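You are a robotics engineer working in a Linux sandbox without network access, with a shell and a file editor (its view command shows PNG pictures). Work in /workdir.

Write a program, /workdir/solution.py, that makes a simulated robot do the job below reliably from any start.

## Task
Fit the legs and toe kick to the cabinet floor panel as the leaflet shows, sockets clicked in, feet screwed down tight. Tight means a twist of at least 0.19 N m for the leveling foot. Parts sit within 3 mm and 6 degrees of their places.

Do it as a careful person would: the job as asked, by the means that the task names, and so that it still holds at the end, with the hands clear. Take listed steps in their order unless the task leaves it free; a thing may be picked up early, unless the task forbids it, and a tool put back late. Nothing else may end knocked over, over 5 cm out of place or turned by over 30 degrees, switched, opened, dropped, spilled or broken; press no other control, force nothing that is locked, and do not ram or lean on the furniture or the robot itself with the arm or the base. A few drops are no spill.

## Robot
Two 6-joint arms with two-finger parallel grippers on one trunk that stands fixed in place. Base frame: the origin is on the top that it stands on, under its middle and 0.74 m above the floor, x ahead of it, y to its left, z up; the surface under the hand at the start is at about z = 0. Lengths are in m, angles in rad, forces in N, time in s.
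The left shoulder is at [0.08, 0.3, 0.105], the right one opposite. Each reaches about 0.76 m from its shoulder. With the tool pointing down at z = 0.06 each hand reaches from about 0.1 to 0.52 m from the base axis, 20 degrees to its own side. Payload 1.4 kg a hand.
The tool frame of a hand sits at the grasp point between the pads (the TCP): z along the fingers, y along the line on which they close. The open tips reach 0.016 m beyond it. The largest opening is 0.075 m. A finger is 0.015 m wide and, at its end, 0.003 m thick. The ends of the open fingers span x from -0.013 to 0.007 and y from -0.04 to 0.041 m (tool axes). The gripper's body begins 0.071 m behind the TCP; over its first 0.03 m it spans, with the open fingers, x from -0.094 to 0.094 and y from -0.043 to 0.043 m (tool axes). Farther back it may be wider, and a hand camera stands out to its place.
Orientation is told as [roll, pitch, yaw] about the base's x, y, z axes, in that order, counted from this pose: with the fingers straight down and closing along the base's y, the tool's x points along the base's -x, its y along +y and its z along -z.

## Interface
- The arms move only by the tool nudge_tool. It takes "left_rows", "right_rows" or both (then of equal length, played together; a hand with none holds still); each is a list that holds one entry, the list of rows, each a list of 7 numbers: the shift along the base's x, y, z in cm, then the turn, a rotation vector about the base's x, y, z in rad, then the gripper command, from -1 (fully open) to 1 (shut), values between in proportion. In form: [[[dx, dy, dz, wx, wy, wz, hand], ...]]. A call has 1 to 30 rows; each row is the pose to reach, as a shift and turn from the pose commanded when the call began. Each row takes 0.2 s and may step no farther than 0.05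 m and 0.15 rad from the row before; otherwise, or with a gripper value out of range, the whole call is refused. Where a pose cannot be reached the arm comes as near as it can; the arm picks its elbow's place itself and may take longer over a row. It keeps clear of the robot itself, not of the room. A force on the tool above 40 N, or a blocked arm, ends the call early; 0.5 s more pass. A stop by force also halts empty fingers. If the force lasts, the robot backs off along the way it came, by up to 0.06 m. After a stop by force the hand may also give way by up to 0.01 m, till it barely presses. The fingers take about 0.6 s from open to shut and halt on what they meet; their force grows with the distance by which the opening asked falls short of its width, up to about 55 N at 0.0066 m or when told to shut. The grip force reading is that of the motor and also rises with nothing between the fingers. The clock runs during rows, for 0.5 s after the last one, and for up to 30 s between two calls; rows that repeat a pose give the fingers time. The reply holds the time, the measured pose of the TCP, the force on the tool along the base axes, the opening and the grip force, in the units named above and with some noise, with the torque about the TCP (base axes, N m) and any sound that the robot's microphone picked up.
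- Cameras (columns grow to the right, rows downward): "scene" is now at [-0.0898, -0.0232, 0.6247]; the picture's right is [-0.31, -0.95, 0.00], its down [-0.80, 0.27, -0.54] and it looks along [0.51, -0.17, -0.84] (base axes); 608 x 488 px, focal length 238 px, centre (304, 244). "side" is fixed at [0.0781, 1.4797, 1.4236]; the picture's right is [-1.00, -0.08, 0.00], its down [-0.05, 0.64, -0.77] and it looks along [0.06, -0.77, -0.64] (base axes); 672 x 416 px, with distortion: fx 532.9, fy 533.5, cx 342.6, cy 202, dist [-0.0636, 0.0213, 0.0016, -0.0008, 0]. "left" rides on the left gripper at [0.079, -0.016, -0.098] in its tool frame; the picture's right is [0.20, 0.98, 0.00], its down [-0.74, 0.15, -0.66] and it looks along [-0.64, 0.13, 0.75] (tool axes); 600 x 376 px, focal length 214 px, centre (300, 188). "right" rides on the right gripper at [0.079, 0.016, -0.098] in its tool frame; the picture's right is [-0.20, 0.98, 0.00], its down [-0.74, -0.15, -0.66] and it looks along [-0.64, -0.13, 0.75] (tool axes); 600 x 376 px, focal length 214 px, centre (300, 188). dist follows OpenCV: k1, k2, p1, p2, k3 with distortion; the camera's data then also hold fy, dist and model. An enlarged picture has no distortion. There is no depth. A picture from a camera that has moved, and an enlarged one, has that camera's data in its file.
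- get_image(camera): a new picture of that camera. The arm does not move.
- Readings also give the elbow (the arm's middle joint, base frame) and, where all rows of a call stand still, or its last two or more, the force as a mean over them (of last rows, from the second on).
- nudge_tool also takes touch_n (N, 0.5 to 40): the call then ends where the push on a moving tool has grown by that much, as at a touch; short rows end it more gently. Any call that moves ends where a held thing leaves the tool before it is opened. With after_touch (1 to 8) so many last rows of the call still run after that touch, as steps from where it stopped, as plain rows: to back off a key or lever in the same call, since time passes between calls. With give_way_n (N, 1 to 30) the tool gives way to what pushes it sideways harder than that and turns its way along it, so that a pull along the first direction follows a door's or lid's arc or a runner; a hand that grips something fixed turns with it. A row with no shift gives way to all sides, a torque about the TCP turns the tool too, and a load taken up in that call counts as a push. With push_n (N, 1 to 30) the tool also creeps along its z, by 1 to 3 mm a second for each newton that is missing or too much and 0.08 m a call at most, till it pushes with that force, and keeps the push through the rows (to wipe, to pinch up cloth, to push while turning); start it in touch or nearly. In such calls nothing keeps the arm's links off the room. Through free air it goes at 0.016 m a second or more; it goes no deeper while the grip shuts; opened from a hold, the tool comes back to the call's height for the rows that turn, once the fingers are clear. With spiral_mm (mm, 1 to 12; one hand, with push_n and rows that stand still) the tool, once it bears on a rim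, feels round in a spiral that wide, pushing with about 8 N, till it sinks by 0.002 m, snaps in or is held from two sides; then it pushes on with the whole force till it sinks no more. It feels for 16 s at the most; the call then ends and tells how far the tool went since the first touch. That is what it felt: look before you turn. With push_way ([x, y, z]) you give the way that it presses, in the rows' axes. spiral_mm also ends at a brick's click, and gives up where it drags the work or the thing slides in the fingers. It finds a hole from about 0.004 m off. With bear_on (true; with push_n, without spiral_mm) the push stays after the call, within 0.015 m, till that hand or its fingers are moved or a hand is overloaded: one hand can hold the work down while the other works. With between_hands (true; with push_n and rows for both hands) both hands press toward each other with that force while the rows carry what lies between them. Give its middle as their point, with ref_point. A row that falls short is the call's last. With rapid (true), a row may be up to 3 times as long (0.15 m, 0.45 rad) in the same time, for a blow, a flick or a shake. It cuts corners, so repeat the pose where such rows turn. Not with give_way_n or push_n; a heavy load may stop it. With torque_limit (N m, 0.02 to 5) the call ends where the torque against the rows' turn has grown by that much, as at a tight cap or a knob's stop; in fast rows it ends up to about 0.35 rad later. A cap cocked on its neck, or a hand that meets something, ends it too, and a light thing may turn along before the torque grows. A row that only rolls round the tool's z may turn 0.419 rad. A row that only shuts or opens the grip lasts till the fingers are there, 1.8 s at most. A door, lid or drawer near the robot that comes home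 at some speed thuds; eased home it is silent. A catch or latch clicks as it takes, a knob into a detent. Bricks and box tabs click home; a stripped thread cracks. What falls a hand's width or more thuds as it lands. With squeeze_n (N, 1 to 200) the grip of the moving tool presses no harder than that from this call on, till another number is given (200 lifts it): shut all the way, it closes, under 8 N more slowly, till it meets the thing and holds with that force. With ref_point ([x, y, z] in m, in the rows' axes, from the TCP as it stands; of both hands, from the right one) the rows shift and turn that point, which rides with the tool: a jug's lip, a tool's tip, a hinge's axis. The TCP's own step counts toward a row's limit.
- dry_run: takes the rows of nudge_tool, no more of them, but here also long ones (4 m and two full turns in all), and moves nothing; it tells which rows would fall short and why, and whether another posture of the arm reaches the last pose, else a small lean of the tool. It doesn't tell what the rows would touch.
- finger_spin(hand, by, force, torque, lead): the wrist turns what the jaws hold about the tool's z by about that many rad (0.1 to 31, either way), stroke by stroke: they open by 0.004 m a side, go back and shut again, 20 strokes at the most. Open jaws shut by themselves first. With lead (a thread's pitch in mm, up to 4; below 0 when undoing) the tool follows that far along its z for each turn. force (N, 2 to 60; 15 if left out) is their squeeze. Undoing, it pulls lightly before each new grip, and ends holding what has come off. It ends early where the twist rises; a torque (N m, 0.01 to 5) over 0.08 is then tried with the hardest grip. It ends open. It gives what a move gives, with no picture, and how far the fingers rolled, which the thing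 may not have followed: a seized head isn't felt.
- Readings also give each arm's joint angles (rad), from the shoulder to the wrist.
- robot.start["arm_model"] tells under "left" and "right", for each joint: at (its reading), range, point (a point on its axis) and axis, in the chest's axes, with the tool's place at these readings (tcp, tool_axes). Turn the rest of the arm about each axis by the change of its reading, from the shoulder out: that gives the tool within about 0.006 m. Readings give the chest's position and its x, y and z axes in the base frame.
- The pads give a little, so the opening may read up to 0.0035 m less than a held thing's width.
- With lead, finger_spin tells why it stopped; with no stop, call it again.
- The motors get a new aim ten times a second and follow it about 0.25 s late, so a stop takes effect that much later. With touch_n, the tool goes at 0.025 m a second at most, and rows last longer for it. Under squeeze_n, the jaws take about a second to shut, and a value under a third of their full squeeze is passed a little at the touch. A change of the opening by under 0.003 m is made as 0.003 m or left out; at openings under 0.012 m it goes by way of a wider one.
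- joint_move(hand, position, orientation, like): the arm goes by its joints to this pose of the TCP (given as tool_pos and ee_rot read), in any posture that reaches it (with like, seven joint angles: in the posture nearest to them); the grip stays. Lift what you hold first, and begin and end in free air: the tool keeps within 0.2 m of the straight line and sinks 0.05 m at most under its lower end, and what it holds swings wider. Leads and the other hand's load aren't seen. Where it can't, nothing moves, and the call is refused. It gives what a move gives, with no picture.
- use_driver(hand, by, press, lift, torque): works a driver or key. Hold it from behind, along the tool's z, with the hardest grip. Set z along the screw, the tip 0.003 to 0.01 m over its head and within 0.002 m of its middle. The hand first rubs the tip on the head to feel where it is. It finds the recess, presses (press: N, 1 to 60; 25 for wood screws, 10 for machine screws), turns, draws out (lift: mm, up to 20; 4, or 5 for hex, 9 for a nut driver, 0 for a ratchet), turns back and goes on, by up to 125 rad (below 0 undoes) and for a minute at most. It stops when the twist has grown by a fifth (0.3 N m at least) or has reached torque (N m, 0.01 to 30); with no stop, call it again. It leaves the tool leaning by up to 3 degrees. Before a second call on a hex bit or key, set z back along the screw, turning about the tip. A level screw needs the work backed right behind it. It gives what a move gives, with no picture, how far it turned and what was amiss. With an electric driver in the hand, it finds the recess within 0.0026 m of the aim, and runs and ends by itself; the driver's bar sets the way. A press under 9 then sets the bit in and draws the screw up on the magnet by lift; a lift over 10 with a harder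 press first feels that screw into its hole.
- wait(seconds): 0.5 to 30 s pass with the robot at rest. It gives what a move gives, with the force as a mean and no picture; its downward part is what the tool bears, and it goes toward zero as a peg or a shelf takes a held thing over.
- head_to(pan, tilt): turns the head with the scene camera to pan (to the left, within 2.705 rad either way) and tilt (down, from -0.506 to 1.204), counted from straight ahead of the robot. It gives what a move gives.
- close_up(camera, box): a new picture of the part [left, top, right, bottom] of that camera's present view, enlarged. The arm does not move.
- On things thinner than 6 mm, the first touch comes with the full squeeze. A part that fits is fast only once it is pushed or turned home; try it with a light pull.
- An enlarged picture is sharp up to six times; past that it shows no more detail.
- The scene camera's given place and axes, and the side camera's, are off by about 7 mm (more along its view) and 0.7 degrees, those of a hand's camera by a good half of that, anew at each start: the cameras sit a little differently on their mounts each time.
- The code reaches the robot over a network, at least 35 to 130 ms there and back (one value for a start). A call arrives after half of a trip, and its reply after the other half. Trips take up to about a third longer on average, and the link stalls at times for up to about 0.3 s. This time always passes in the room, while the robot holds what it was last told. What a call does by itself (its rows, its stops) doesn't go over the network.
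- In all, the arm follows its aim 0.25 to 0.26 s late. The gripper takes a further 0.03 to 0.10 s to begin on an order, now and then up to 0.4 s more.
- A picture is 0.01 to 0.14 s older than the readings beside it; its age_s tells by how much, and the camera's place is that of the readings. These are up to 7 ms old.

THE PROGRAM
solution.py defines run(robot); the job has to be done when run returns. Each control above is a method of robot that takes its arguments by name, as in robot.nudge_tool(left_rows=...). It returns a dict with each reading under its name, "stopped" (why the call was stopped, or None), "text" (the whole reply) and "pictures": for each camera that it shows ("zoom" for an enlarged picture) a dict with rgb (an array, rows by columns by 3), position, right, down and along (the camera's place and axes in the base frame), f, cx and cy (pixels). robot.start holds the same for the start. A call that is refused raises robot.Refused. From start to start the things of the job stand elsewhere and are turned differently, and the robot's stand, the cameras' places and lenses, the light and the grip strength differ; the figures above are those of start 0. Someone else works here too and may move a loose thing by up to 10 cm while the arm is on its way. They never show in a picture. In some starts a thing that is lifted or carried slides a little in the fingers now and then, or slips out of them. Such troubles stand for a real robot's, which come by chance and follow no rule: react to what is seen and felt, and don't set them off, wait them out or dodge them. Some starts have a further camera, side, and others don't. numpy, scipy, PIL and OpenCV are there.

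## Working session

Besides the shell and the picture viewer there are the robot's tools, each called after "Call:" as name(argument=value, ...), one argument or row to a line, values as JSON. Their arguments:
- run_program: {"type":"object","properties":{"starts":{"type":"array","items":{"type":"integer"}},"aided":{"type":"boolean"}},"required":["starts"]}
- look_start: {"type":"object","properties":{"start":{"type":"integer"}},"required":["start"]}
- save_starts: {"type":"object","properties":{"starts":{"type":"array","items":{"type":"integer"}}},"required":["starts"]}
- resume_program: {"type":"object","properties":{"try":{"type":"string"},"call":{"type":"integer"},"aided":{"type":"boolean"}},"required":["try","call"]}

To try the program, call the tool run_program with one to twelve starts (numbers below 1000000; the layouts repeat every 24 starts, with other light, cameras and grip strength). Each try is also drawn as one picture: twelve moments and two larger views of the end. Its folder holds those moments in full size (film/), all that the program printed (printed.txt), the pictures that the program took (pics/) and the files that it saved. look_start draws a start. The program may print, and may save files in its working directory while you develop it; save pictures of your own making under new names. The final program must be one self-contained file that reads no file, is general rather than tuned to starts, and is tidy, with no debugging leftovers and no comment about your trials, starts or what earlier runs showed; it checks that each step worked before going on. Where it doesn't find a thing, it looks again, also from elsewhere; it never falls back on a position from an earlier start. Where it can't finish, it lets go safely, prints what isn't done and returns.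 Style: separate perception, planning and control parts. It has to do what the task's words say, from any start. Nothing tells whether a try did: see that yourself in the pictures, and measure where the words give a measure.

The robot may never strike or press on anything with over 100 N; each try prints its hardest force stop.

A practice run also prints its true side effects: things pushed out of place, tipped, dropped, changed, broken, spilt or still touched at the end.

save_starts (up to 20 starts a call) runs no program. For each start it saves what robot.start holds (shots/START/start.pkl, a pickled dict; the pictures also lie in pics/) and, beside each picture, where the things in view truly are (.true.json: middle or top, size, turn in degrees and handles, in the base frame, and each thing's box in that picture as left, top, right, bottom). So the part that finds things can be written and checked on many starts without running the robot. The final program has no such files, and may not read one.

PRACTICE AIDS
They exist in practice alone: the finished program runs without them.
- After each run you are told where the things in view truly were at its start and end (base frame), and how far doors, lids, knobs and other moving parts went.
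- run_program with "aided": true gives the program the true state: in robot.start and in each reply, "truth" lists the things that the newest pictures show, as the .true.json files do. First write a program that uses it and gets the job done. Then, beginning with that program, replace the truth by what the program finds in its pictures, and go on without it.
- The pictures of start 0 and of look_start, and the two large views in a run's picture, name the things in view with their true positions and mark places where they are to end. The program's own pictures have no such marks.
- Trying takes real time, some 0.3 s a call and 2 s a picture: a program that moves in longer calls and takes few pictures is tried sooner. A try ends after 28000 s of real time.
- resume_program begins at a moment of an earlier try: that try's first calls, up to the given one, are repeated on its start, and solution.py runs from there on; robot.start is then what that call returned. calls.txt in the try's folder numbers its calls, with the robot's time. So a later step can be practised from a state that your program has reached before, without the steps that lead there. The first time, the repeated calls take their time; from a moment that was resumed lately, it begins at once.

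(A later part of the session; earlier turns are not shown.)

```bash
cd /workdir && cat src/80_job.py
```

```text
# ======================================================================================
# The job
# ======================================================================================

FAILED_RECKONING = (ArithmeticError, LookupError, TypeError, ValueError, cv2.error)


class Seat:
    """Where a part belongs: on the panel at this offset, or at this offset from the part in another seat.

    It slides in by the depth, of which the lead-in is tried without feeling.
    """

    def __init__(self, kind, offset, depth, under=None, lead_in=7 * MM, clicks=False):
        self.kind, self.offset, self.depth, self.under, self.lead_in = kind, offset, depth, under, lead_in
        self.clicks, self.part, self.unchecked_by, self.done = clicks, None, None, False
        self.guided = X if kind is BOARD else X + Y

    @property
    def on_panel(self):
        return self.offset if self.under is None else self.under.part.pose.value @ self.offset

    def holds(self, off):
        """Whether a part that is off its place by this step counts as fitted.  The board's weight tips it outward."""
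        if self.kind is BOARD:
            return np.all(abs(off) < np.r_[np.array([4, 1.4, 6]) * MM, np.array([2, 6, 1.5]) * DEG])
        turned_away = self.kind is CLIP and abs(off[5]) > 3.5 * DEG
        return self.clicks or length(off[:3]) < 2.5 * MM and length(off[3:5]) < 4 * DEG and not turned_away


def leaflet_seats():
    """The seats in the leaflet's order."""
    thread_top = POST_SHOULDER + THREAD_LENGTH
    sockets = [Seat(SOCKET, shift(*hole, PANEL_TOP - SOCKET_SPIGOT), SOCKET_SPIGOT, lead_in=2.5 * MM, clicks=True)
               for hole in HOLES]
    clips = [Seat(CLIP, shift(*hole, FLANGE_TOP), BARREL, lead_in=2.5 * MM) for hole in HOLES[:2]]
    posts = [Seat(POST, shift(z=SOCKET_FLANGE_TOP), BARREL, socket) for socket in sockets]
    board = Seat(BOARD, shift(HOLES[0][0] + CLIP_SLOT, 0, FLANGE_TOP + CLIP_FLOOR), CLIP_HEIGHT - CLIP_FLOOR)
    feet = [Seat(FOOT, shift(z=thread_top), POST_HEIGHT - thread_top, post) for post in posts]
    return sockets + clips + posts + [board] + feet


class Job:
    def __init__(self, robot):
        self.robot, self.scene, self.seats = robot, Scene(robot.start), leaflet_seats()
        self.arms = {hand: Arm(robot, self.scene, hand) for hand in HANDS}
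        self.carry, self.unsearched = None, np.ones(len(CELLS))
        for hand in HANDS:
            view = View(self.scene, hand, robot.start["pictures"][hand])
            view.calibrate_mount()
            view.balance_colours()
        self.picture = view.picture

    # ---- finding things

    def observe(self, arm, subject=None):
        """Takes a wide picture, refits what is known and looks for the rest.  Returns what was seen."""
        scene, view = self.scene, arm.look()
        seen = view.track_all(subject)
        for thing in seen:
            if thing is scene.panel and 2 <= thing.misses < 5:
                thing.loosen(9 * thing.leeway())
                arm.model.doubt(0.3)
            elif thing.misses >= 2 and not thing.fitted and not thing.held:
                note("FORGET", thing.kind.name, thing.frame[:3, 3])  #DEV
                thing.forget()
        seat = next((seat for seat in self.seats if seat.part is None), None)
        if seat and not self.carry:
            view.find_in_seat(seat.kind, seat.on_panel)
        if scene.missing():
            self.unsearched[view.find_missing()] *= 0.2
        return seen

    def go_to_viewpoint(self, options):
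        """Takes a hand to the best of these viewpoints that it can get to, and returns its arm."""
        for _, hand, posture in sorted(options, key=lambda option: -option[0])[:6]:
            arm = self.arms[hand]
            self.scene.viewpoints[hand] = self.scene.viewpoints[hand][-5:] + [posture]
            with contextlib.suppress(Setback):
                if not self.scene.board.held:
                    self.make_way(arm)
                arm.travel(posture, extra=[(UNSEEN, pose())], opening=None if arm.load else MAX_OPENING)
                return arm
            arm.get_clear()
        raise Setback("no hand gets to a viewpoint")

    def look_over(self, wanted):
        """Observes with the hand that can see the most of the cells that it is wanted for."""
        options = [viewpoints_on_cells(self.scene, hand, self.picture, cells) for hand, cells in wanted.items()]
        return self.observe(self.go_to_viewpoint(itertools.chain(*options)))

    def look_at_end(self, arm, board):
        """Refits the board from where the hand is, and then by its nearer end.  Returns whether it was seen."""
        seen = self.observe(arm, board)
        marks = [shown for thing, shown in seen.items() if thing.kind in (PANEL, POST)]
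        if False in marks and True not in marks:
            arm.model.doubt(0.5)
            seen = self.observe(arm, board)
        if not board.known or board.held and not (seen[board] or arm.look().track(board, leeway=2.5)):
            return False
        ends = apply(board.frame @ spin(ENDS), BOARD_END.corners)
        nearer = ends[length(ends[:, 0] - arm.model.camera().frame[:3, 3]).argmin()]
        return arm.look(zoom_on=nearer).track_all(board)[board]

    def look_at_ends(self, board):
        """Only its ends tell where the board is along its length.  Returns whether it was seen."""
        along, seen = np.r_[board.pose.value[:3, 1], 0, 0, 0], []
        board.loosen(np.outer(along, along) * (4 * MM) ** 2)
        for end in board.frame @ spin(ENDS):
            options = [option for hand in HANDS for option in viewpoints_on_end(self.scene, hand, self.picture, end)]
            if options and board.known:
                seen.append(self.look_at_end(self.go_to_viewpoint(options), board))
        return board.known and any(seen)

    def survey(self, enough, tries):
        """Looks over the table from ever new viewpoints till enough() is known."""
        reach = {hand: length(CELLS[:, :2] - self.scene.arms[hand].chain.base) for hand in HANDS}
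        shared = np.all([distance < 0.55 for distance in reach.values()], axis=0)
        ahead = np.clip(0.3 + CELLS[:, 0] / 0.15, 0.1, 1) * np.clip((0.75 - abs(CELLS[:, 1])) / 0.3, 0, 1)
        self.unsearched[:] = 1.0
        for _ in range(tries):
            if enough():
                return
            wanted = ahead * (1.0 + shared) * self.unsearched * self.scene.likely_cells()
            while self.scene.glimpses:
                thing, frame = self.scene.glimpses.popitem()
                wanted += 8.0 * (not thing.known) * (abs(thing.shape.distance(apply(inverse(frame), CELLS))) < 0.05)
            self.look_over({hand: wanted * (reach[hand] < 0.6) for hand in HANDS})
            note_scene(self.scene)  #DEV

    def calibrate(self):
        """Finds the panel and has each hand look at it from several sides, which tells the errors of both arms."""
        panel, untaught = self.scene.panel, self.scene.estimate.save()
        self.survey(lambda: panel.known, 12)
        seen = []
        for hand in 3 * HANDS:
            if panel.known:
                on_panel = PANEL.shape.distance(apply(inverse(panel.frame), CELLS)) < 0.02
                seen.append(self.look_over({hand: 1.0 * on_panel}).get(panel))
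        note("calibrated", seen)  #DEV
        self.scene.calibrated = seen.count(True) >= 4 and seen.count(False) <= 1
        if not self.scene.calibrated:
            panel.forget()
            self.scene.estimate.restore(untaught)
            raise Setback("the panel can't be found")

    def take_stock(self):
        """Finds everything before a hand goes low, since what isn't known can't be kept clear of."""
        self.survey(lambda: not self.scene.missing(), 14)
        if self.scene.missing():
            raise Setback(f"the {self.scene.missing()[0].kind.name} can't be found")

    def inspect(self, arm, thing, closely=True):
        """Looks at a part that the hand is about to take."""
        seen = self.observe(arm, thing).get(thing, False)
        if thing.known and (closely or seen is False):
            view = arm.look(zoom_on=apply(thing.frame, thing.kind.shape.corners))
            seen = view.track(thing) or seen
            if seen and thing.kind in (SOCKET, CLIP):
                view.find_spin(thing)
        if seen is False and not thing.fitted:
            thing.forget()
            raise Setback(f"the {thing.kind.name} is not where it was")
        if thing.kind is CLIP and not thing.spin_known:
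            raise Setback(f"the picture doesn't tell how the {thing.kind.name} is turned")

    def look_at_load(self, arm):
        """Refits the held part, which may have slid in the fingers, and what lies below it."""
        thing = arm.load
        thing.loosen(0.12 ** 2 * thing.leeway())
        if thing.kind is BOARD:
            thing.loosen(variances(1.5 * MM, 0, 2 * MM, 0, 1.5 * DEG, 0))
        aside = thing.kind is BOARD and self.look_at_end(self.other(arm), thing)
        note("   aside", aside, 1e3 * thing.pose.value[:3, 3], rotvec(thing.pose.value[:3, :3])) if thing.kind is BOARD else 0  #DEV
        wide = self.observe(arm, thing)
        corners = apply(thing.frame, thing.shape.corners)
        view = arm.look(zoom_on=np.vstack([corners, corners - 0.03 * Z]))
        if (view.track_all(thing)[thing] or aside or wide[thing]) is False and not view.track(thing, leeway=2.5):
            raise Setback(f"the {thing.kind.name} doesn't sit in the fingers as it did")
        if not thing.spin_known:
            view.find_spin(thing)
        if not thing.spin_known:
            raise Setback(f"the picture doesn't tell how the {thing.kind.name} is turned")
        if wide.get(self.scene.panel) is False:
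            raise Setback("the panel is not where it was")

    # ---- carrying

    def park(self, arm):
        side = np.sign(arm.chain.base[1])
        posture = arm.model.postures(tool_over(arm.model, side * 50 * DEG, 0.2, 0.2, 20 * DEG))
        if length(arm.model.angles - posture) > 0.1:
            arm.travel(posture, extra=[(UNSEEN, pose())])

    def other(self, arm):
        return next(other for other in self.arms.values() if other is not arm)

    def make_way(self, arm):
        self.park(self.other(arm))

    def stand_by(self, arm):
        """The hand that holds the board sees it edge-on, so this one goes to where it sees it from the side."""
        ends = self.scene.board.frame @ spin(ENDS)
        with contextlib.suppress(Setback):
            self.go_to_viewpoint(option for end in ends
                                 for option in viewpoints_on_end(self.scene, arm.hand, self.picture, end))

    def vetted(self, kind, planner, *arguments):
        """Plans anew till the robot agrees that it can get to the plan's poses."""
        for _ in range(25):
            plan = planner(self.scene, *arguments)
            if plan is None:
                break
            arm = self.arms[plan.hand]
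            if all(arm.can_reach(tool, kind.rise, push) for tool, push in zip(plan.tools, plan.pushes)):
                return plan
        raise DeadEnd(f"no hand can do this with the {kind.name}")

    def pick(self, carry):
        arm, thing, kind = self.arms[carry.hand], carry.thing, carry.thing.kind
        if kind is BOARD and not self.look_at_ends(thing):
            thing.forget()
            raise Setback(f"the {kind.name} is not where it was")
        self.make_way(arm)
        arm.travel(arm.postures(raised(thing.frame @ carry.grip, kind.rise)), opening=jaw_opening(kind))
        self.inspect(arm, thing)
        carry = self.vetted(kind, plan_carry, carry.hand, thing, carry.goal, carry.final)
        hover = raised(thing.frame @ carry.grip, kind.rise)
        if length(difference(hover, arm.model.frame) * np.repeat([1, 0.05], 3)) > 0.012:
            arm.travel(arm.postures(hover))
        arm.descend(raised(thing.frame @ carry.grip, 0.5 * kind.rise), 0.5 * kind.rise)
        self.inspect(arm, thing, closely=False)
        for _ in range(3):
            miss = arm.descend(thing.frame @ carry.grip, 0.5 * kind.rise)
            note("pick miss", 1e3 * miss, 1e3 * arm.trail)  #DEV
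            if length(miss[:2]) < 2 * MM and abs(miss[2]) < 2.2 * MM or miss[2] > 0.01:
                break
        if length(miss[:3]) > 5 * MM:
            raise Setback(f"the fingers don't get round the {kind.name}")
        arm.set_grip(1.0)
        note("gripped", arm.model.opening, kind.width)  #DEV
        if not arm.holds(kind):
            thing.loosen(thing.leeway())
            raise Setback(f"the fingers missed the {kind.name}")
        if thing.in_stand:
            self.scene.empty_stands.append((STANDS[kind], thing.frame))
        thing.put(arm.model, centred(inverse(arm.model.frame) @ thing.frame, kind), np.zeros((6, 6)))
        thing.loosen(0.35 ** 2 * thing.leeway() + variances([0.4 * MM] * 3, [0.8 * DEG] * 3))
        arm.load, self.carry = thing, carry
        arm.rise(kind.rise + 3 * MM)

    def bring_over(self, arm, goal):
        """Brings the held part over the pose that goal() gives.  Returns the turn with which it is to go there."""
        thing = arm.load
        self.make_way(arm)
        if not thing.spin_known:
            self.look_at_load(arm)
        carry = self.vetted(thing.kind, plan_carry, arm.hand, thing, goal())
        turn = inverse(goal()) @ carry.goal
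        arm.travel(arm.postures(raised(carry.goal, thing.kind.rise) @ carry.grip))
        if thing.kind is BOARD:
            self.stand_by(self.other(arm))
        self.look_at_load(arm)
        return turn

    def let_go(self, arm, parent, frame, spread):
        thing = arm.load
        arm.load = self.carry = None
        thing.put(parent, frame, spread)
        arm.set_grip(grip_command(jaw_opening(thing.kind)))
        arm.rise(thing.kind.rise + 3 * MM)

    def set_down(self, arm, stop):
        thing = arm.load
        turn = self.bring_over(arm, lambda: stop)
        depth = STAND_DEPTH if thing.kind is BOARD else 0.0
        for _ in range(3 if depth else 1):
            arm.descend(raised(stop @ turn, depth + 8 * MM) @ inverse(thing.pose.value))
        arm.descend(raised(stop @ turn, -3 * MM) @ inverse(thing.pose.value), depth + 0.02, free=False)
        if depth and thing.frame[2, 3] - stop[2, 3] > depth / 2:
            raise Setback(f"the {thing.kind.name} doesn't go into its stands")
        self.let_go(arm, None, standing(thing.frame, stop[2, 3]), lying(1.5 * MM, 2 * DEG))

    def drag(self, plan):
        arm, clip = self.arms[plan.hand], plan.thing
        self.make_way(arm)
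        arm.set_grip(grip_command(plan.OPENING))
        arm.travel(arm.postures(raised(plan.tools[0], CLIP.rise)))
        self.inspect(arm, clip)
        tool = pose(plan.tools[0][:3, :3], (clip.frame @ plan.grip)[:3, 3])
        arm.descend(raised(tool, 0.02))
        arm.descend(tool)
        arm.move(shift(*1.25 * plan.run) @ tool, pace=0.005)
        clip.put(None, shift(*plan.run) @ clip.frame, lying(6 * MM, 2 * DEG))
        clip.spin_known = False
        arm.move(shift(*plan.run) @ tool)
        arm.rise(CLIP.rise)
        self.inspect(arm, clip)

    # ---- assembling

    def fetch(self, seat):
        """Gets a part for the seat into a hand that can bring it there."""
        scene = self.scene
        for _ in range(6):
            if self.carry and self.carry.final:
                return
            if self.carry:
                self.set_down(self.arms[self.carry.hand], self.carry.goal)
            self.survey(lambda: scene.panel.known and scene.loose(seat.kind), 14)
            if not (scene.panel.known and scene.loose(seat.kind)):
                raise Setback(f"the {seat.kind.name if scene.panel.known else 'panel'} can't be found")
            goal = scene.panel.frame @ seat.on_panel
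            in_the_way = [thing for thing in scene.loose(seat.kind) if length(thing.frame[:2, 3] - goal[:2, 3]) < 0.045]
            try:
                carry = self.vetted(seat.kind, plan_fitting, in_the_way or scene.loose(seat.kind), goal)
            except DeadEnd:
                for thing in scene.loose(seat.kind):
                    thing.forget()
                raise
            if isinstance(carry, Drag):
                note("DRAG", carry.hand, carry.thing.frame[:3, 3], carry.run, carry.cost, rotvec(carry.tools[0][:3, :3] @ TOOL_DOWN) / DEG)  #DEV
                self.drag(carry)
                continue
            note("CARRY", carry.hand, seat.kind.name, carry.thing.frame[:3, 3], carry.goal[:3, 3], carry.final, carry.cost, rotvec(carry.grip[:3, :3] @ TOOL_DOWN) / DEG)  #DEV
            self.pick(carry)
        raise Setback(f"the {seat.kind.name} gets no nearer to its place")

    def fit(self, seat):
        panel = self.scene.panel
        self.fetch(seat)
        arm, thing = self.arms[self.carry.hand], self.carry.thing
        self.survey(lambda: panel.known, 14)
        turn = self.bring_over(arm, lambda: panel.frame @ seat.on_panel)
        Joint(arm, seat, turn, lambda: self.look_at_load(arm)).make()
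        place, thing.fitted, seat.part, seat.unchecked_by = seat.on_panel @ turn, True, thing, arm
        if thing.kind is BOARD:
            tipped = nudged(place, np.r_[-1 * MM * Z, 3 * DEG * Y])
            self.let_go(arm, panel, tipped, variances(0.7 * MM, 0, 0.7 * MM, 0.2 * DEG, 1.5 * DEG, 0.2 * DEG))
        else:
            self.let_go(arm, panel, place, variances([0.5 * MM] * 3, [0.5 * DEG] * 2, 2 * DEG))

    def check(self, seat):
        """Looks whether a part that was let go sits in its place."""
        arm, thing = seat.unchecked_by, seat.part
        if thing.kind is BOARD:
            self.look_at_ends(thing)
        else:
            self.inspect(arm, thing, closely=thing.kind is CLIP)
        places = seat.on_panel @ spin(np.arange(0, 2 * np.pi - 1e-6, thing.kind.period))
        off = min(difference(thing.pose.value, places), key=lambda step: abs(step[5]))
        note("FITTED", thing.kind.name, 1e3 * off)  #DEV
        seat.unchecked_by = None
        if not seat.holds(off):
            thing.fitted, seat.part = False, None
            raise Setback(f"the {thing.kind.name} doesn't sit in its place")

    def screw_down(self, seat):
        foot = seat.part
        foot.pose.value = shift(*foot.pose.value[:3, 3])
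        strokes = self.vetted(FOOT, plan_strokes, foot)
        arm = self.arms[strokes.hand]
        thread = Thread(arm, foot, strokes)
        self.make_way(arm)
        arm.travel(arm.postures(raised(thread.tools(0.0), 0.02)), opening=thread.GAP)
        self.inspect(arm, foot, closely=False)
        arm.move(thread.tools(0.0))
        thread.tighten()
        arm.rise(0.022)

    def recover(self, put_down):
        """After a setback: gets each hand clear, and looks for a part that it no longer holds."""
        dropped = []
        for arm in self.arms.values():
            if arm.load and not arm.holds(arm.load.kind):
                note("LOST", arm.load.kind.name, arm.model.opening)  #DEV
                dropped.append(arm.load)
                arm.load.forget()
                arm.load = self.carry = None
            if not arm.load and arm.grip > 0.9:
                arm.set_grip(grip_command(arm.model.opening + 0.02))
            arm.trail = USUAL_TRAIL
            arm.get_clear()
            if arm.load and put_down:
                self.carry = self.vetted(arm.load.kind, plan_putting_down, arm.hand, arm.load)
        self.survey(lambda: all(self.scene.blank(thing.kind) is None for thing in dropped), 6)

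    def persist(self, step, attempts=10):
        """Tries a step till it works, ever more ready to try it another way.  Returns whether it did."""
        stuck = False
        for attempt in range(attempts):
            try:
                if attempt:
                    self.recover(put_down=stuck or attempt % 3 == 0)
                self.scene.whim = 0.5 * attempt
                checkpoint(self)  #DEV
                step()
                return True
            except (Setback, self.robot.Refused, *FAILED_RECKONING) as setback:
                note("SETBACK", setback, "" if isinstance(setback, Setback) else __import__("traceback").format_exc())  #DEV
                print(f"Setback: {str(setback)[:90]}")
                stuck = isinstance(setback, DeadEnd) and not stuck
        return False

    def complete(self, seat):
        if seat.part is None:
            self.fit(seat)
        if seat.unchecked_by:
            self.check(seat)
        if seat.kind is FOOT:
            self.screw_down(seat)
        seat.done = True

    def assemble(self):
        if not self.persist(self.calibrate, 4):
            return
        self.persist(self.take_stock, 4)
        for seat in self.seats:
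            if not self.persist(lambda: self.complete(seat)):
                return

    def withdraw(self):
        """Puts down what a hand still holds, and takes both hands away."""
        self.recover(put_down=True)
        if self.carry and not self.carry.final:
            self.set_down(self.arms[self.carry.hand], self.carry.goal)
        for arm in self.arms.values():
            self.park(arm)


def centred(frame, kind):
    """The pose in the tool's frame that a part takes when the closing pads square and centre it."""
    if kind is BOARD:
        normal = frame[:3, 0] * np.sign(frame[1, 0])
        turn = np.cross(normal, Y)
    else:
        turn = np.cross(frame[:3, 2], frame[:3, 2] * (1, 0, 1))
    held_at = apply(frame, kind.grip_height * Z)[0] * (1, 0, 1)
    return pose(rot(turn) @ frame[:3, :3], held_at) @ shift(z=-kind.grip_height)


def run(robot):
    robot = Logged(robot)  #DEV
    job = Job(robot)
    job.assemble()
    job.persist(job.withdraw, 4)
    undone = [seat.kind.name for seat in job.seats if not seat.done]
    print("Not fitted: " + ", ".join(undone) if undone else "All parts are fitted and the feet are tight.")
```

```bash
cd /workdir && for s in 149 153; do echo == $s; grep -E "lined|FITTED toe|SETBACK|pushed|MOVED toe|CARRY.*toe" runs/058_start$s/out.txt | awk '/CARRY.*toe/{f=1} f' | cut -c1-200 | head -44; done; cat src/75_joints.py
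```

```text
== 149
[419 862s] CARRY right toe kick board [0.36 0.08 0.  ] [ 0.39 -0.17  0.03] True 3.470533558725811 [-15.69 -15.69 -89.  ]
[457 997s]    pushed 8 [-0.99 -0.64 -1.71 -0.69  5.93 -2.03] 
[461 1003s]    lined up [-1.37 -2.58 -2.27  1.54  8.3  -3.78] None
[467 1015s]    lined up [-0.11 -2.5  -0.68 -1.59  3.29 -2.01] None
[473 1029s]    lined up [-0.38 -0.43  0.47  0.16  0.09  1.17] None
[484 1046s]    MOVED toe kick board 0.73 [-1.87  1.41 -0.66  7.69 -0.99  7.26]
[484 1046s] FITTED toe kick board [-1.7   1.87 -1.66  7.51 52.44  4.66]
[484 1046s] SETBACK the toe kick board doesn't sit in its place 
[484 1046s] CARRY right toe kick board [ 0.39 -0.17  0.02] [ 0.39 -0.17  0.03] True 3.0413034383191677 [-15.69  15.69  89.  ]
[519 1110s]    pushed 8 [ -2.27  -3.15  -1.   -10.33   6.32  -2.62] 
[523 1114s]    lined up [-0.15 -2.63 -0.52  5.76  1.76 -4.71] None
[529 1128s]    lined up [ 1.45 -2.06  1.21  0.09 -5.71 -2.36] None
[535 1143s]    lined up [ 2.   -0.81  2.36  0.05 -8.71  1.62] None
[546 1157s] FITTED toe kick board [-0.21 -1.83 -1.58 -0.22 62.12 -0.15]
[546 1157s] SETBACK the toe kick board doesn't sit in its place 
[546 1157s] CARRY right toe kick board [ 0.39 -0.17  0.02] [ 0.39 -0.17  0.03] True 3.9653679776266886 [-15.69  15.69  89.  ]
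[580 1219s]    pushed 8 [-1.66 -3.14 -0.87 -7.79  6.04 -2.61] 
[584 1223s]    lined up [-0.06 -2.06 -0.2   1.34  2.42 -3.67] None
[590 1237s]    lined up [ 0.69 -2.25  0.8  -1.38 -3.56 -0.94] None
[596 1248s]    lined up [ 1.62 -0.08  1.43 -1.5  -8.85  1.65] None
[607 1261s] FITTED toe kick board [-0.61 -2.06 -1.81  0.03 65.83  0.2 ]
[607 1261s] SETBACK the toe kick board doesn't sit in its place 
[607 1261s] CARRY right toe kick board [ 0.39 -0.17  0.02] [ 0.39 -0.17  0.03] True 4.133450113295204 [-15.69 -15.69 -89.  ]
[643 1330s]    pushed 8 [ -1.15  -4.43  12.37 -13.43 -14.3   -6.52] 
[652 1366s]    pushed 12 [-1.16  5.63 -1.06 16.54  8.8  -1.15] 
[656 1370s]    lined up [-0.89  4.1  -1.85 -3.51  7.85  2.06] None
[662 1383s]    lined up [-0.59 -1.63 -0.88 -2.6   2.21  2.12] None
[668 1395s]    lined up [-0.04 -0.46  0.66 -4.58 -2.    5.84] None
[678 1406s] FITTED toe kick board [-0.87  1.3  -1.3  -0.1  58.75  2.6 ]
[715 1482s]    pushed 7 [-0.81  0.25  0.3   0.69  1.82  2.37] 
[810 1721s]    pushed 7 [-0.81  1.05  0.12 -0.51  2.49  1.96] 
[903 1965s]    pushed 7 [ 0.49  0.41 -0.22 -1.75 -0.19  2.22] 
[1001 2168s]    pushed 7 [-1.23 -0.37  0.79 -5.21  0.86  3.04] 
== 153
[377 786s] CARRY right toe kick board [0.31 0.03 0.  ] [ 0.35 -0.22  0.03] True 2.6690907234579795 [-15.69 -15.69 -89.  ]
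[416 863s]    pushed 8 [-1.83 -0.59 -1.44  1.05  6.64  3.15] 
[420 870s]    lined up [ 0.31 -0.91 -1.61  1.26  5.74  1.35] None
[426 886s]    lined up [ 1.38 -1.58  1.13 -1.   -1.2  -0.66] None
[432 902s]    lined up [ 1.37 -1.88  0.02 -2.9  -3.58 -0.21] None
[438 917s]    lined up [ 0.71  1.87 -0.79  1.36 -1.82  1.26] None
[449 937s] FITTED toe kick board [-1.25 -1.7  -1.26 -0.74 58.63  0.31]
[449 937s] SETBACK the toe kick board doesn't sit in its place 
[449 937s] CARRY right toe kick board [ 0.35 -0.22  0.02] [ 0.35 -0.22  0.03] True 2.891008037058101 [-7.85  7.85 89.75]
[482 1004s]    pushed 8 [-1.05 -1.35 -1.69 -7.38  2.32 -0.26] 
[486 1009s]    lined up [-0.01  0.37 -1.62  1.29 -0.18 -1.55] None
[497 1022s] FITTED toe kick board [-0.39 -2.04 -1.38 -0.73 54.99  0.74]
[497 1022s] SETBACK the toe kick board doesn't sit in its place 
[497 1022s] CARRY right toe kick board [ 0.35 -0.22  0.02] [ 0.35 -0.22  0.03] True 3.6198754232857233 [-7.85  7.85 89.75]
[530 1083s]    pushed 8 [-0.85 -0.54 -1.07 -5.1   4.41 -2.45] 
[534 1088s]    lined up [-0.1   0.38 -1.15 -3.15  3.32 -3.38] None
[545 1101s] FITTED toe kick board [-0.46 -0.77 -1.97  0.19 58.13  0.57]
[571 1154s]    pushed 7 [-0.91 -0.16  0.03 -2.47  0.73  1.68] 
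[665 1383s]    pushed 7 [-1.12 -0.09  0.59  2.26 -1.43 -2.2 ] 
[766 1620s]    pushed 7 [-0.16 -0.53  0.26 -1.71  3.48  2.88] 
[868 1865s]    pushed 7 [-0.85  0.68  0.2   0.67 -1.91  0.18] 


# ======================================================================================
# Control: making the joints
# ======================================================================================

JOLT = variances(0.3 * MM, 0.3 * MM, 0, 0, 0, 0.1 * DEG)


class Joint:
    """Puts the part that an arm holds over a seat into it."""

    BEATS = np.arange(24)
    SWELL = np.r_[np.linspace(0.2, 1, 20), 0.8, 0.4, 0, 0]
    CIRCLING = np.c_[np.cos(1.05 * BEATS), np.sin(1.05 * BEATS), 0 * BEATS]
    STIR = 2.6 * SWELL[:, None] * CIRCLING
    WAG = 2.5 * DEG * np.outer(SWELL * np.sin(0.65 * BEATS), Z)
    ROCK = 2.5 * DEG * SWELL[::-1, None] * CIRCLING

    def __init__(self, arm, seat, turn, look):
        self.arm, self.part, self.seat, self.turn, self.look = arm, arm.load, seat, turn, look

    @property
    def home(self):
        return self.arm.scene.panel.frame @ self.seat.on_panel @ self.turn

    @property
    def height(self):
        return self.part.frame[2, 3] - self.home[2, 3]

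    @property
    def offset(self):
        return (self.part.frame[:3, 3] - self.home[:3, 3]) * (1, 1, 0)

    @property
    def sunk(self):
        note("   at", 1e3 * difference(self.part.frame, raised(self.home, self.seat.depth)))  #DEV
        return self.seat.depth - self.height

    def tool(self, height, offset=np.zeros(3), turn=np.zeros(3)):
        """The tool's poses with the part so high over its place, and shifted and turned."""
        steps = np.broadcast_arrays(offset + np.multiply.outer(height, Z), turn)
        return nudged(self.home, np.concatenate(steps, axis=-1)) @ inverse(self.part.pose.value)

    def rehearse(self):
        """Makes the downward stroke just short of the rim till the arm hits its mark, and looks from there."""
        for _ in range(3):
            miss = self.arm.descend(self.tool(self.seat.depth + 6 * MM))
            if length(miss[:2]) < 1.1 * MM and abs(miss[2]) < 1.5 * MM:
                break
        self.look()

    def stir(self, offset, force, width=1.0):
        self.arm.send(self.arm.pushing(self.tool(self.height - 1 * MM, offset, self.WAG), force, width * self.STIR))
        self.arm.scene.panel.loosen(4 * JOLT)

    def enter(self, attempt):
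        """Sets the part on the opening and, unless it sinks in at once, stirs it about there under a light push.

        Each attempt aims a little elsewhere and stirs wider.
        """
        arm, aside = self.arm, attempt * 0.35 * MM * spin(2.4 * attempt)[:3, 0]
        arm.descend(self.tool(self.seat.depth - self.seat.lead_in, aside), self.seat.lead_in + 0.02, free=False)
        arm.scene.panel.loosen(JOLT)
        if self.sunk < 4.8 * MM:
            heights = self.height - np.array([0, 1, 2, 2]) * MM
            arm.send(arm.pushing(self.tool(heights, self.offset), np.array([3, 5, 5, 5])))
        if self.sunk < 3.8 * MM:
            self.stir(aside, 5.0, 1 + 0.25 * attempt)
        return self.sunk > 2.4 * MM

    def line_up(self):
        """The clips leave the board free along its length: it is eased up and down till it is right there too."""
        for _ in range(4):
            self.look()
            note("   lined up", 1e3 * difference(self.part.frame, self.home), true_near(BOARD, self.home[:3, 3]))  #DEV
            if abs(self.offset @ self.home[:3, 1]) < 0.8 * MM or self.height > 6 * MM:
                return
            self.arm.descend(self.tool(3 * MM), 0.010)
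            self.arm.lower(self.tool(0.0))

    def press(self, force):
        arm = self.arm
        arm.heard = ""
        with contextlib.suppress(Stopped):
            arm.lower(self.tool(0.0))
            arm.send(arm.pushing(self.tool(np.zeros(8)), force * np.array([2, 4, 6, 7, 8, 8, 8, 8]) / 8))
            note("   true", true_near(self.part.kind, self.home[:3, 3]))  #DEV
            if "snap" in arm.heard:  # it may have clicked in askew, so it is rocked flat
                arm.send(arm.pushing(self.tool(0.0, turn=self.ROCK), 0.8 * force))
            note("   true", true_near(self.part.kind, self.home[:3, 3]))  #DEV
            arm.send(arm.pushing(self.tool(np.zeros(3)), force * np.array([3, 2, 1]) / 4))
        arm.send(arm.postures(self.tool(np.zeros(2), self.offset)))
        note("   pushed", force, 1e3 * difference(self.part.frame, self.home), arm.heard)  #DEV

    def push_home(self):
        """Pushes the part ever harder, as long as it is in its opening.  Returns whether it went home."""
        for force in self.part.kind.forces:
            self.press(force)
            if "snap" in self.arm.heard if self.seat.clicks else self.height < 3.5 * MM:
                return True
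            self.look()
            if length(self.offset * self.seat.guided) > 3 * MM or self.sunk < 2 * MM:
                break
            if self.height < 1.3 * MM and lean(self.part.frame) < 3 * DEG:
                return True
            self.stir(np.zeros(3), 6.0)
        return False

    def make(self):
        for attempt in range(5):
            self.rehearse()
            if self.enter(attempt) and self.push_home():
                return self.line_up() if self.part.kind is BOARD else None
            self.arm.rise(self.sunk + 0.012)
            if self.arm.adrift:
                self.arm.anchor()
            self.look()
        raise DeadEnd(f"the {self.part.kind.name} doesn't go in")


class Thread:
    """Screws a foot down its stud stroke by stroke, in short steps near the end, till the wrist feels it tight."""

    TIGHT = 0.28
    GAP = 0.072

    def __init__(self, arm, foot, strokes):
        self.arm, self.foot, self.grip, self.sweep = arm, foot, strokes.grip, strokes.sweep
        self.running, self.strained = [0.12], 0.0

    @property
    def height(self):
        return self.foot.pose.value[2, 3] - (FLANGE_TOP + POST_SHOULDER)

    def tools(self, angles):
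        """The tool's poses so far into a stroke."""
        upright = pose(self.arm.scene.panel.frame[:3, :3], self.foot.frame[:3, 3])
        return upright @ spin(-angles) @ self.grip

    def turn(self, start, end):
        """Turns the gripped foot on, and returns by how much the twist exceeds that of a running thread."""
        angles = np.linspace(start, end, 1 + int(np.ceil((end - start) / 0.13)))[1:]
        self.arm.send(self.arm.pushing(raised(self.tools(angles), -angles * THREAD_PITCH / (2 * np.pi)), 2.0))
        excess = self.arm.twist - np.median(self.running)
        if excess < 0.1:
            self.running.append(self.arm.twist)
        self.strained = self.strained + end - start if excess > 0.7 * self.TIGHT else 0.0
        note("   turned", round(end, 2), "h %.1f" % (1e3 * self.height), self.arm.twist, round(excess, 2), self.arm.heard)  #DEV
        return excess

    def stroke(self):
        """Returns the angle that the foot was turned by, and whether it is tight."""
        far = self.height - self.sweep * THREAD_PITCH / (2 * np.pi) > 1.5 * MM
        angle, step = 0.0, self.sweep if far else 0.2
        while angle < self.sweep - 1e-6:
            start, angle = angle, min(self.sweep, angle + step)
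            needed = self.TIGHT if self.strained else 1.3 * self.TIGHT  # one reading alone may be noise
            excess = self.turn(start, angle)
            if excess > needed or self.strained > 0.5:
                return angle, True
            step = float(np.clip(self.TIGHT + 0.03 - excess, 0.06, 0.2))
        return angle, False

    def tighten(self):
        arm = self.arm
        for _ in range(int(45 / self.sweep)):
            arm.set_grip(1.0)
            if not arm.holds(FOOT):
                raise Setback("the fingers missed the foot")
            angle, tight = self.stroke()
            arm.send(arm.postures(self.tools(np.array([angle] * 2))), grip_command(self.GAP))
            self.foot.pose.value = raised(self.foot.pose.value, -angle * THREAD_PITCH / (2 * np.pi))
            self.foot.loosen(variances(0.2 * MM, 0.2 * MM, 0.7 * MM, 0, 0, 0))
            arm.scene.panel.loosen(JOLT)
            arm.send(arm.spaced(arm.postures(self.tools(np.linspace(angle, 0, 9))), 0.035))
            arm.look().track_all()
            note("   foot", tight, 1e3 * self.height)  #DEV
            if tight and self.height < 3 * MM:
                return
            if tight:
                raise Setback("the foot jams before it is down")
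        raise Setback("the foot doesn't get tight")
```

```bash
cd /workdir && grep -E "foot True|foot False|FITTED lev|SETBACK" runs/058_start152/out.txt | cut -c1-160 | awk '/foot True|FITTED|SETBACK/'; grep -B3 "foot True" runs/058_start152/out.txt | grep turned | cut -c1-120; ls runs/058_start152; cat dev/hooks.py
```

```text
[259 582s] SETBACK the kick board clip is not where it was 
[517 1053s] FITTED leveling foot [ 0.02 -0.16 -0.27 -5.25  8.97  0.27]
[572 1214s]    foot True 0.6276878078003978
[601 1260s] FITTED leveling foot [-0.18 -0.17  0.06  4.08 13.15 -0.8 ]
[674 1443s]    foot True -0.6916815175146557
[702 1493s] FITTED leveling foot [-0.16  0.18 -0.03 -9.63  5.82  2.34]
[763 1678s]    foot True -0.10790294905491105
[796 1731s] FITTED leveling foot [ 0.15 -0.11 -0.08  3.02 14.27 -0.52]
[870 1922s]    foot True 0.419151444412888
calls.txt
ck_0.pkl
ck_117.pkl
ck_148.pkl
ck_205.pkl
ck_234.pkl
ck_24.pkl
ck_259.pkl
ck_301.pkl
ck_328.pkl
ck_356.pkl
ck_384.pkl
ck_420.pkl
ck_48.pkl
ck_488.pkl
ck_573.pkl
ck_675.pkl
ck_764.pkl
ck_77.pkl
ck_871.pkl
film
film.png
log.pkl
out.txt
pics
printed.txt
solution.py

# ---------------- dev hooks ----------------
import pickle, time
class DEVS: out=None; truth=[]; n=0; draw=None; t0=time.time(); log=None
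class Logged:
    def __init__(s,robot):
        s.r=robot; s.start=robot.start; s.Refused=robot.Refused; DEVS.t0=time.time()
        DEVS.log=open('log.pkl','wb'); DEVS.out=open('out.txt','w'); s.dump('start',{},robot.start,0)
        np.set_printoptions(precision=2,suppress=True,linewidth=190)
    def dump(s,name,kw,r,dt):
        d=dict(r); d['pictures']={c:{k:(v if k!='rgb' else cv2.imencode('.jpg',v,[1,97,cv2.IMWRITE_JPEG_SAMPLING_FACTOR,cv2.IMWRITE_JPEG_SAMPLING_FACTOR_444])[1]) for k,v in p.items()} for c,p in (r.get('pictures') or {}).items()}
        if r.get('truth'): DEVS.truth=r['truth']
        pickle.dump((DEVS.n,name,kw,d,dt),DEVS.log); DEVS.log.flush()
    def __getattr__(s,name):
        if name.startswith('__') or name=='r': raise AttributeError(name)
        def f(**kw):
            t=time.time(); DEVS.n+=1; r=getattr(s.r,name)(**kw); s.dump(name,kw,r,time.time()-t); return r
        return f
def note(*a): print("[%d %.0fs]"%(DEVS.n,time.time()-DEVS.t0),*a,file=DEVS.out,flush=True)
NAMES={'floor panel':('base floor','cabinet floor panel')}
def truth_of(kind,frame):
    c=apply(frame,kind.shape.middle)[0]
    ts=[t for t in DEVS.truth if t['name'] in NAMES.get(kind.name,(kind.name,))]
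    if not ts: return ''
    t=min(ts,key=lambda t:length(np.array(t['centre'])-c))
    return 'err %s yaw %.1f tilt %s/%.1f'%(np.round(1e3*(c-t['centre']),1),wrapped(heading(frame)/DEG-90-t['yaw'],min(180,kind.period/DEG)),t.get('tilt'),lean(frame)/DEG)
def note_fit(tag,view,thing,m,extra,frame=None):
    if m is None: return note('   ',tag,thing.kind.name,None)
    W=view.camera@m.frame
    if tag!='try' or m.quality>0.35: note('   ',tag,thing.kind.name,'q %.2f n %d s %.1f'%(m.quality,m.count,m.surprise),'d %.2f'%length(m.frame[:3,3]),np.round(1e3*W[:3,3]).astype(int),extra,truth_of(thing.kind,W))
    if DEVS.draw: DEVS.draw(tag,view,thing,m,extra)
def note_scene(scene):
    note('missing',[t.kind.name for t in scene.missing()])
def note_move(arm,opt):
    r=arm.reply; h=arm.hand
    note('  move',h,'t %.1f'%r['t'],'tool',np.round(1e3*arm.model.frame[:3,3],1),'lead',np.round(1e3*(arm.aim-arm.model.angles)).astype(int),'F',r[h+'_contact_force'],'T',r[h+'_ft_torque'],'w',r[h+'_width'],opt or '',('STOP '+r['stopped'][11:75]) if r['stopped'] else '',*[l for l in r['text'].split('\n') if not l.startswith(('left','right','chest','head','t:','stopped','truth'))])
POST_STAND,BOARD_STAND=STANDS[POST],STANDS[BOARD]
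def _names():
    g=globals(); d={id(v):k for k,v in g.items() if isinstance(v,(type,Kind,Shape)) and getattr(v,'__module__',None)==Kind.__module__}
    return d
def checkpoint(job,**more):
    names=_names()
    class P(pickle.Pickler):
        def persistent_id(s,o):
            if isinstance(o,Logged): return 'ROBOT'
            if isinstance(o,Picture): return 'PICTURE'
            return names.get(id(o))
    with open('ck_%d.pkl'%DEVS.n,'wb') as f: P(f).dump((job,more,DEVS.n,job.arms['left'].robot.start['pictures']['left']['f']))
    note('checkpoint',DEVS.n,list(more))
def restore(robot,run,n):
    start=pickle.load(open('/workdir/runs/%s/log.pkl'%run,'rb'))[3]
    for p in start['pictures'].values(): p['rgb']=cv2.imdecode(p['rgb'],1)
    class R:
        def __getattr__(s,k): return start if k=='start' else getattr(robot,k)
    lg=Logged(R())
    class U(pickle.Unpickler):
        def persistent_load(s,k): return lg if k=='ROBOT' else Picture.of(start['pictures']['right']) if k=='PICTURE' else globals()[k]
    job,more,DEVS.n,_=U(open('/workdir/runs/%s/ck_%d.pkl'%(run,n),'rb')).load()
    return job,more
def wrench(arm):
    h=arm.hand; W=np.r_[arm.reply[h+'_contact_force'],arm.reply[h+'_ft_torque']]
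    tool,axes,joints=arm.chain.frames(arm.model.angles); J=np.c_[np.cross(axes,tool[:3,3]-joints),axes]
    return J@W
def true_near(kind,p):
    ts=[t for t in DEVS.truth if t['name'] in NAMES.get(kind.name,(kind.name,))]
    return min(ts,key=lambda t:length(np.array(t['centre'])-p)) if ts else None
def refresh(job):
    old=job.seats; job.seats=leaflet_seats()
    if not hasattr(job.scene,'footholds'): job.scene.footholds=[a.chain.base for a in job.scene.arms.values()]+[h[1][:2] for h in job.scene.hunches if h[0] in (PANEL,BOARD,LEAFLET)]+[t.frame[:2,3] for t in job.scene.known()]
    for a,b in zip(old,job.seats): b.part,b.done,b.unchecked_by=a.part,a.done,getattr(a,'unchecked_by',None)
def go_on(robot,run,n):
    job,more=restore(robot,run,n); refresh(job)
    for seat in job.seats:
        if not seat.done:
            if not job.persist(lambda: job.complete(seat)): break
    job.persist(job.withdraw,4); print([s.kind.name for s in job.seats if not s.done])
```

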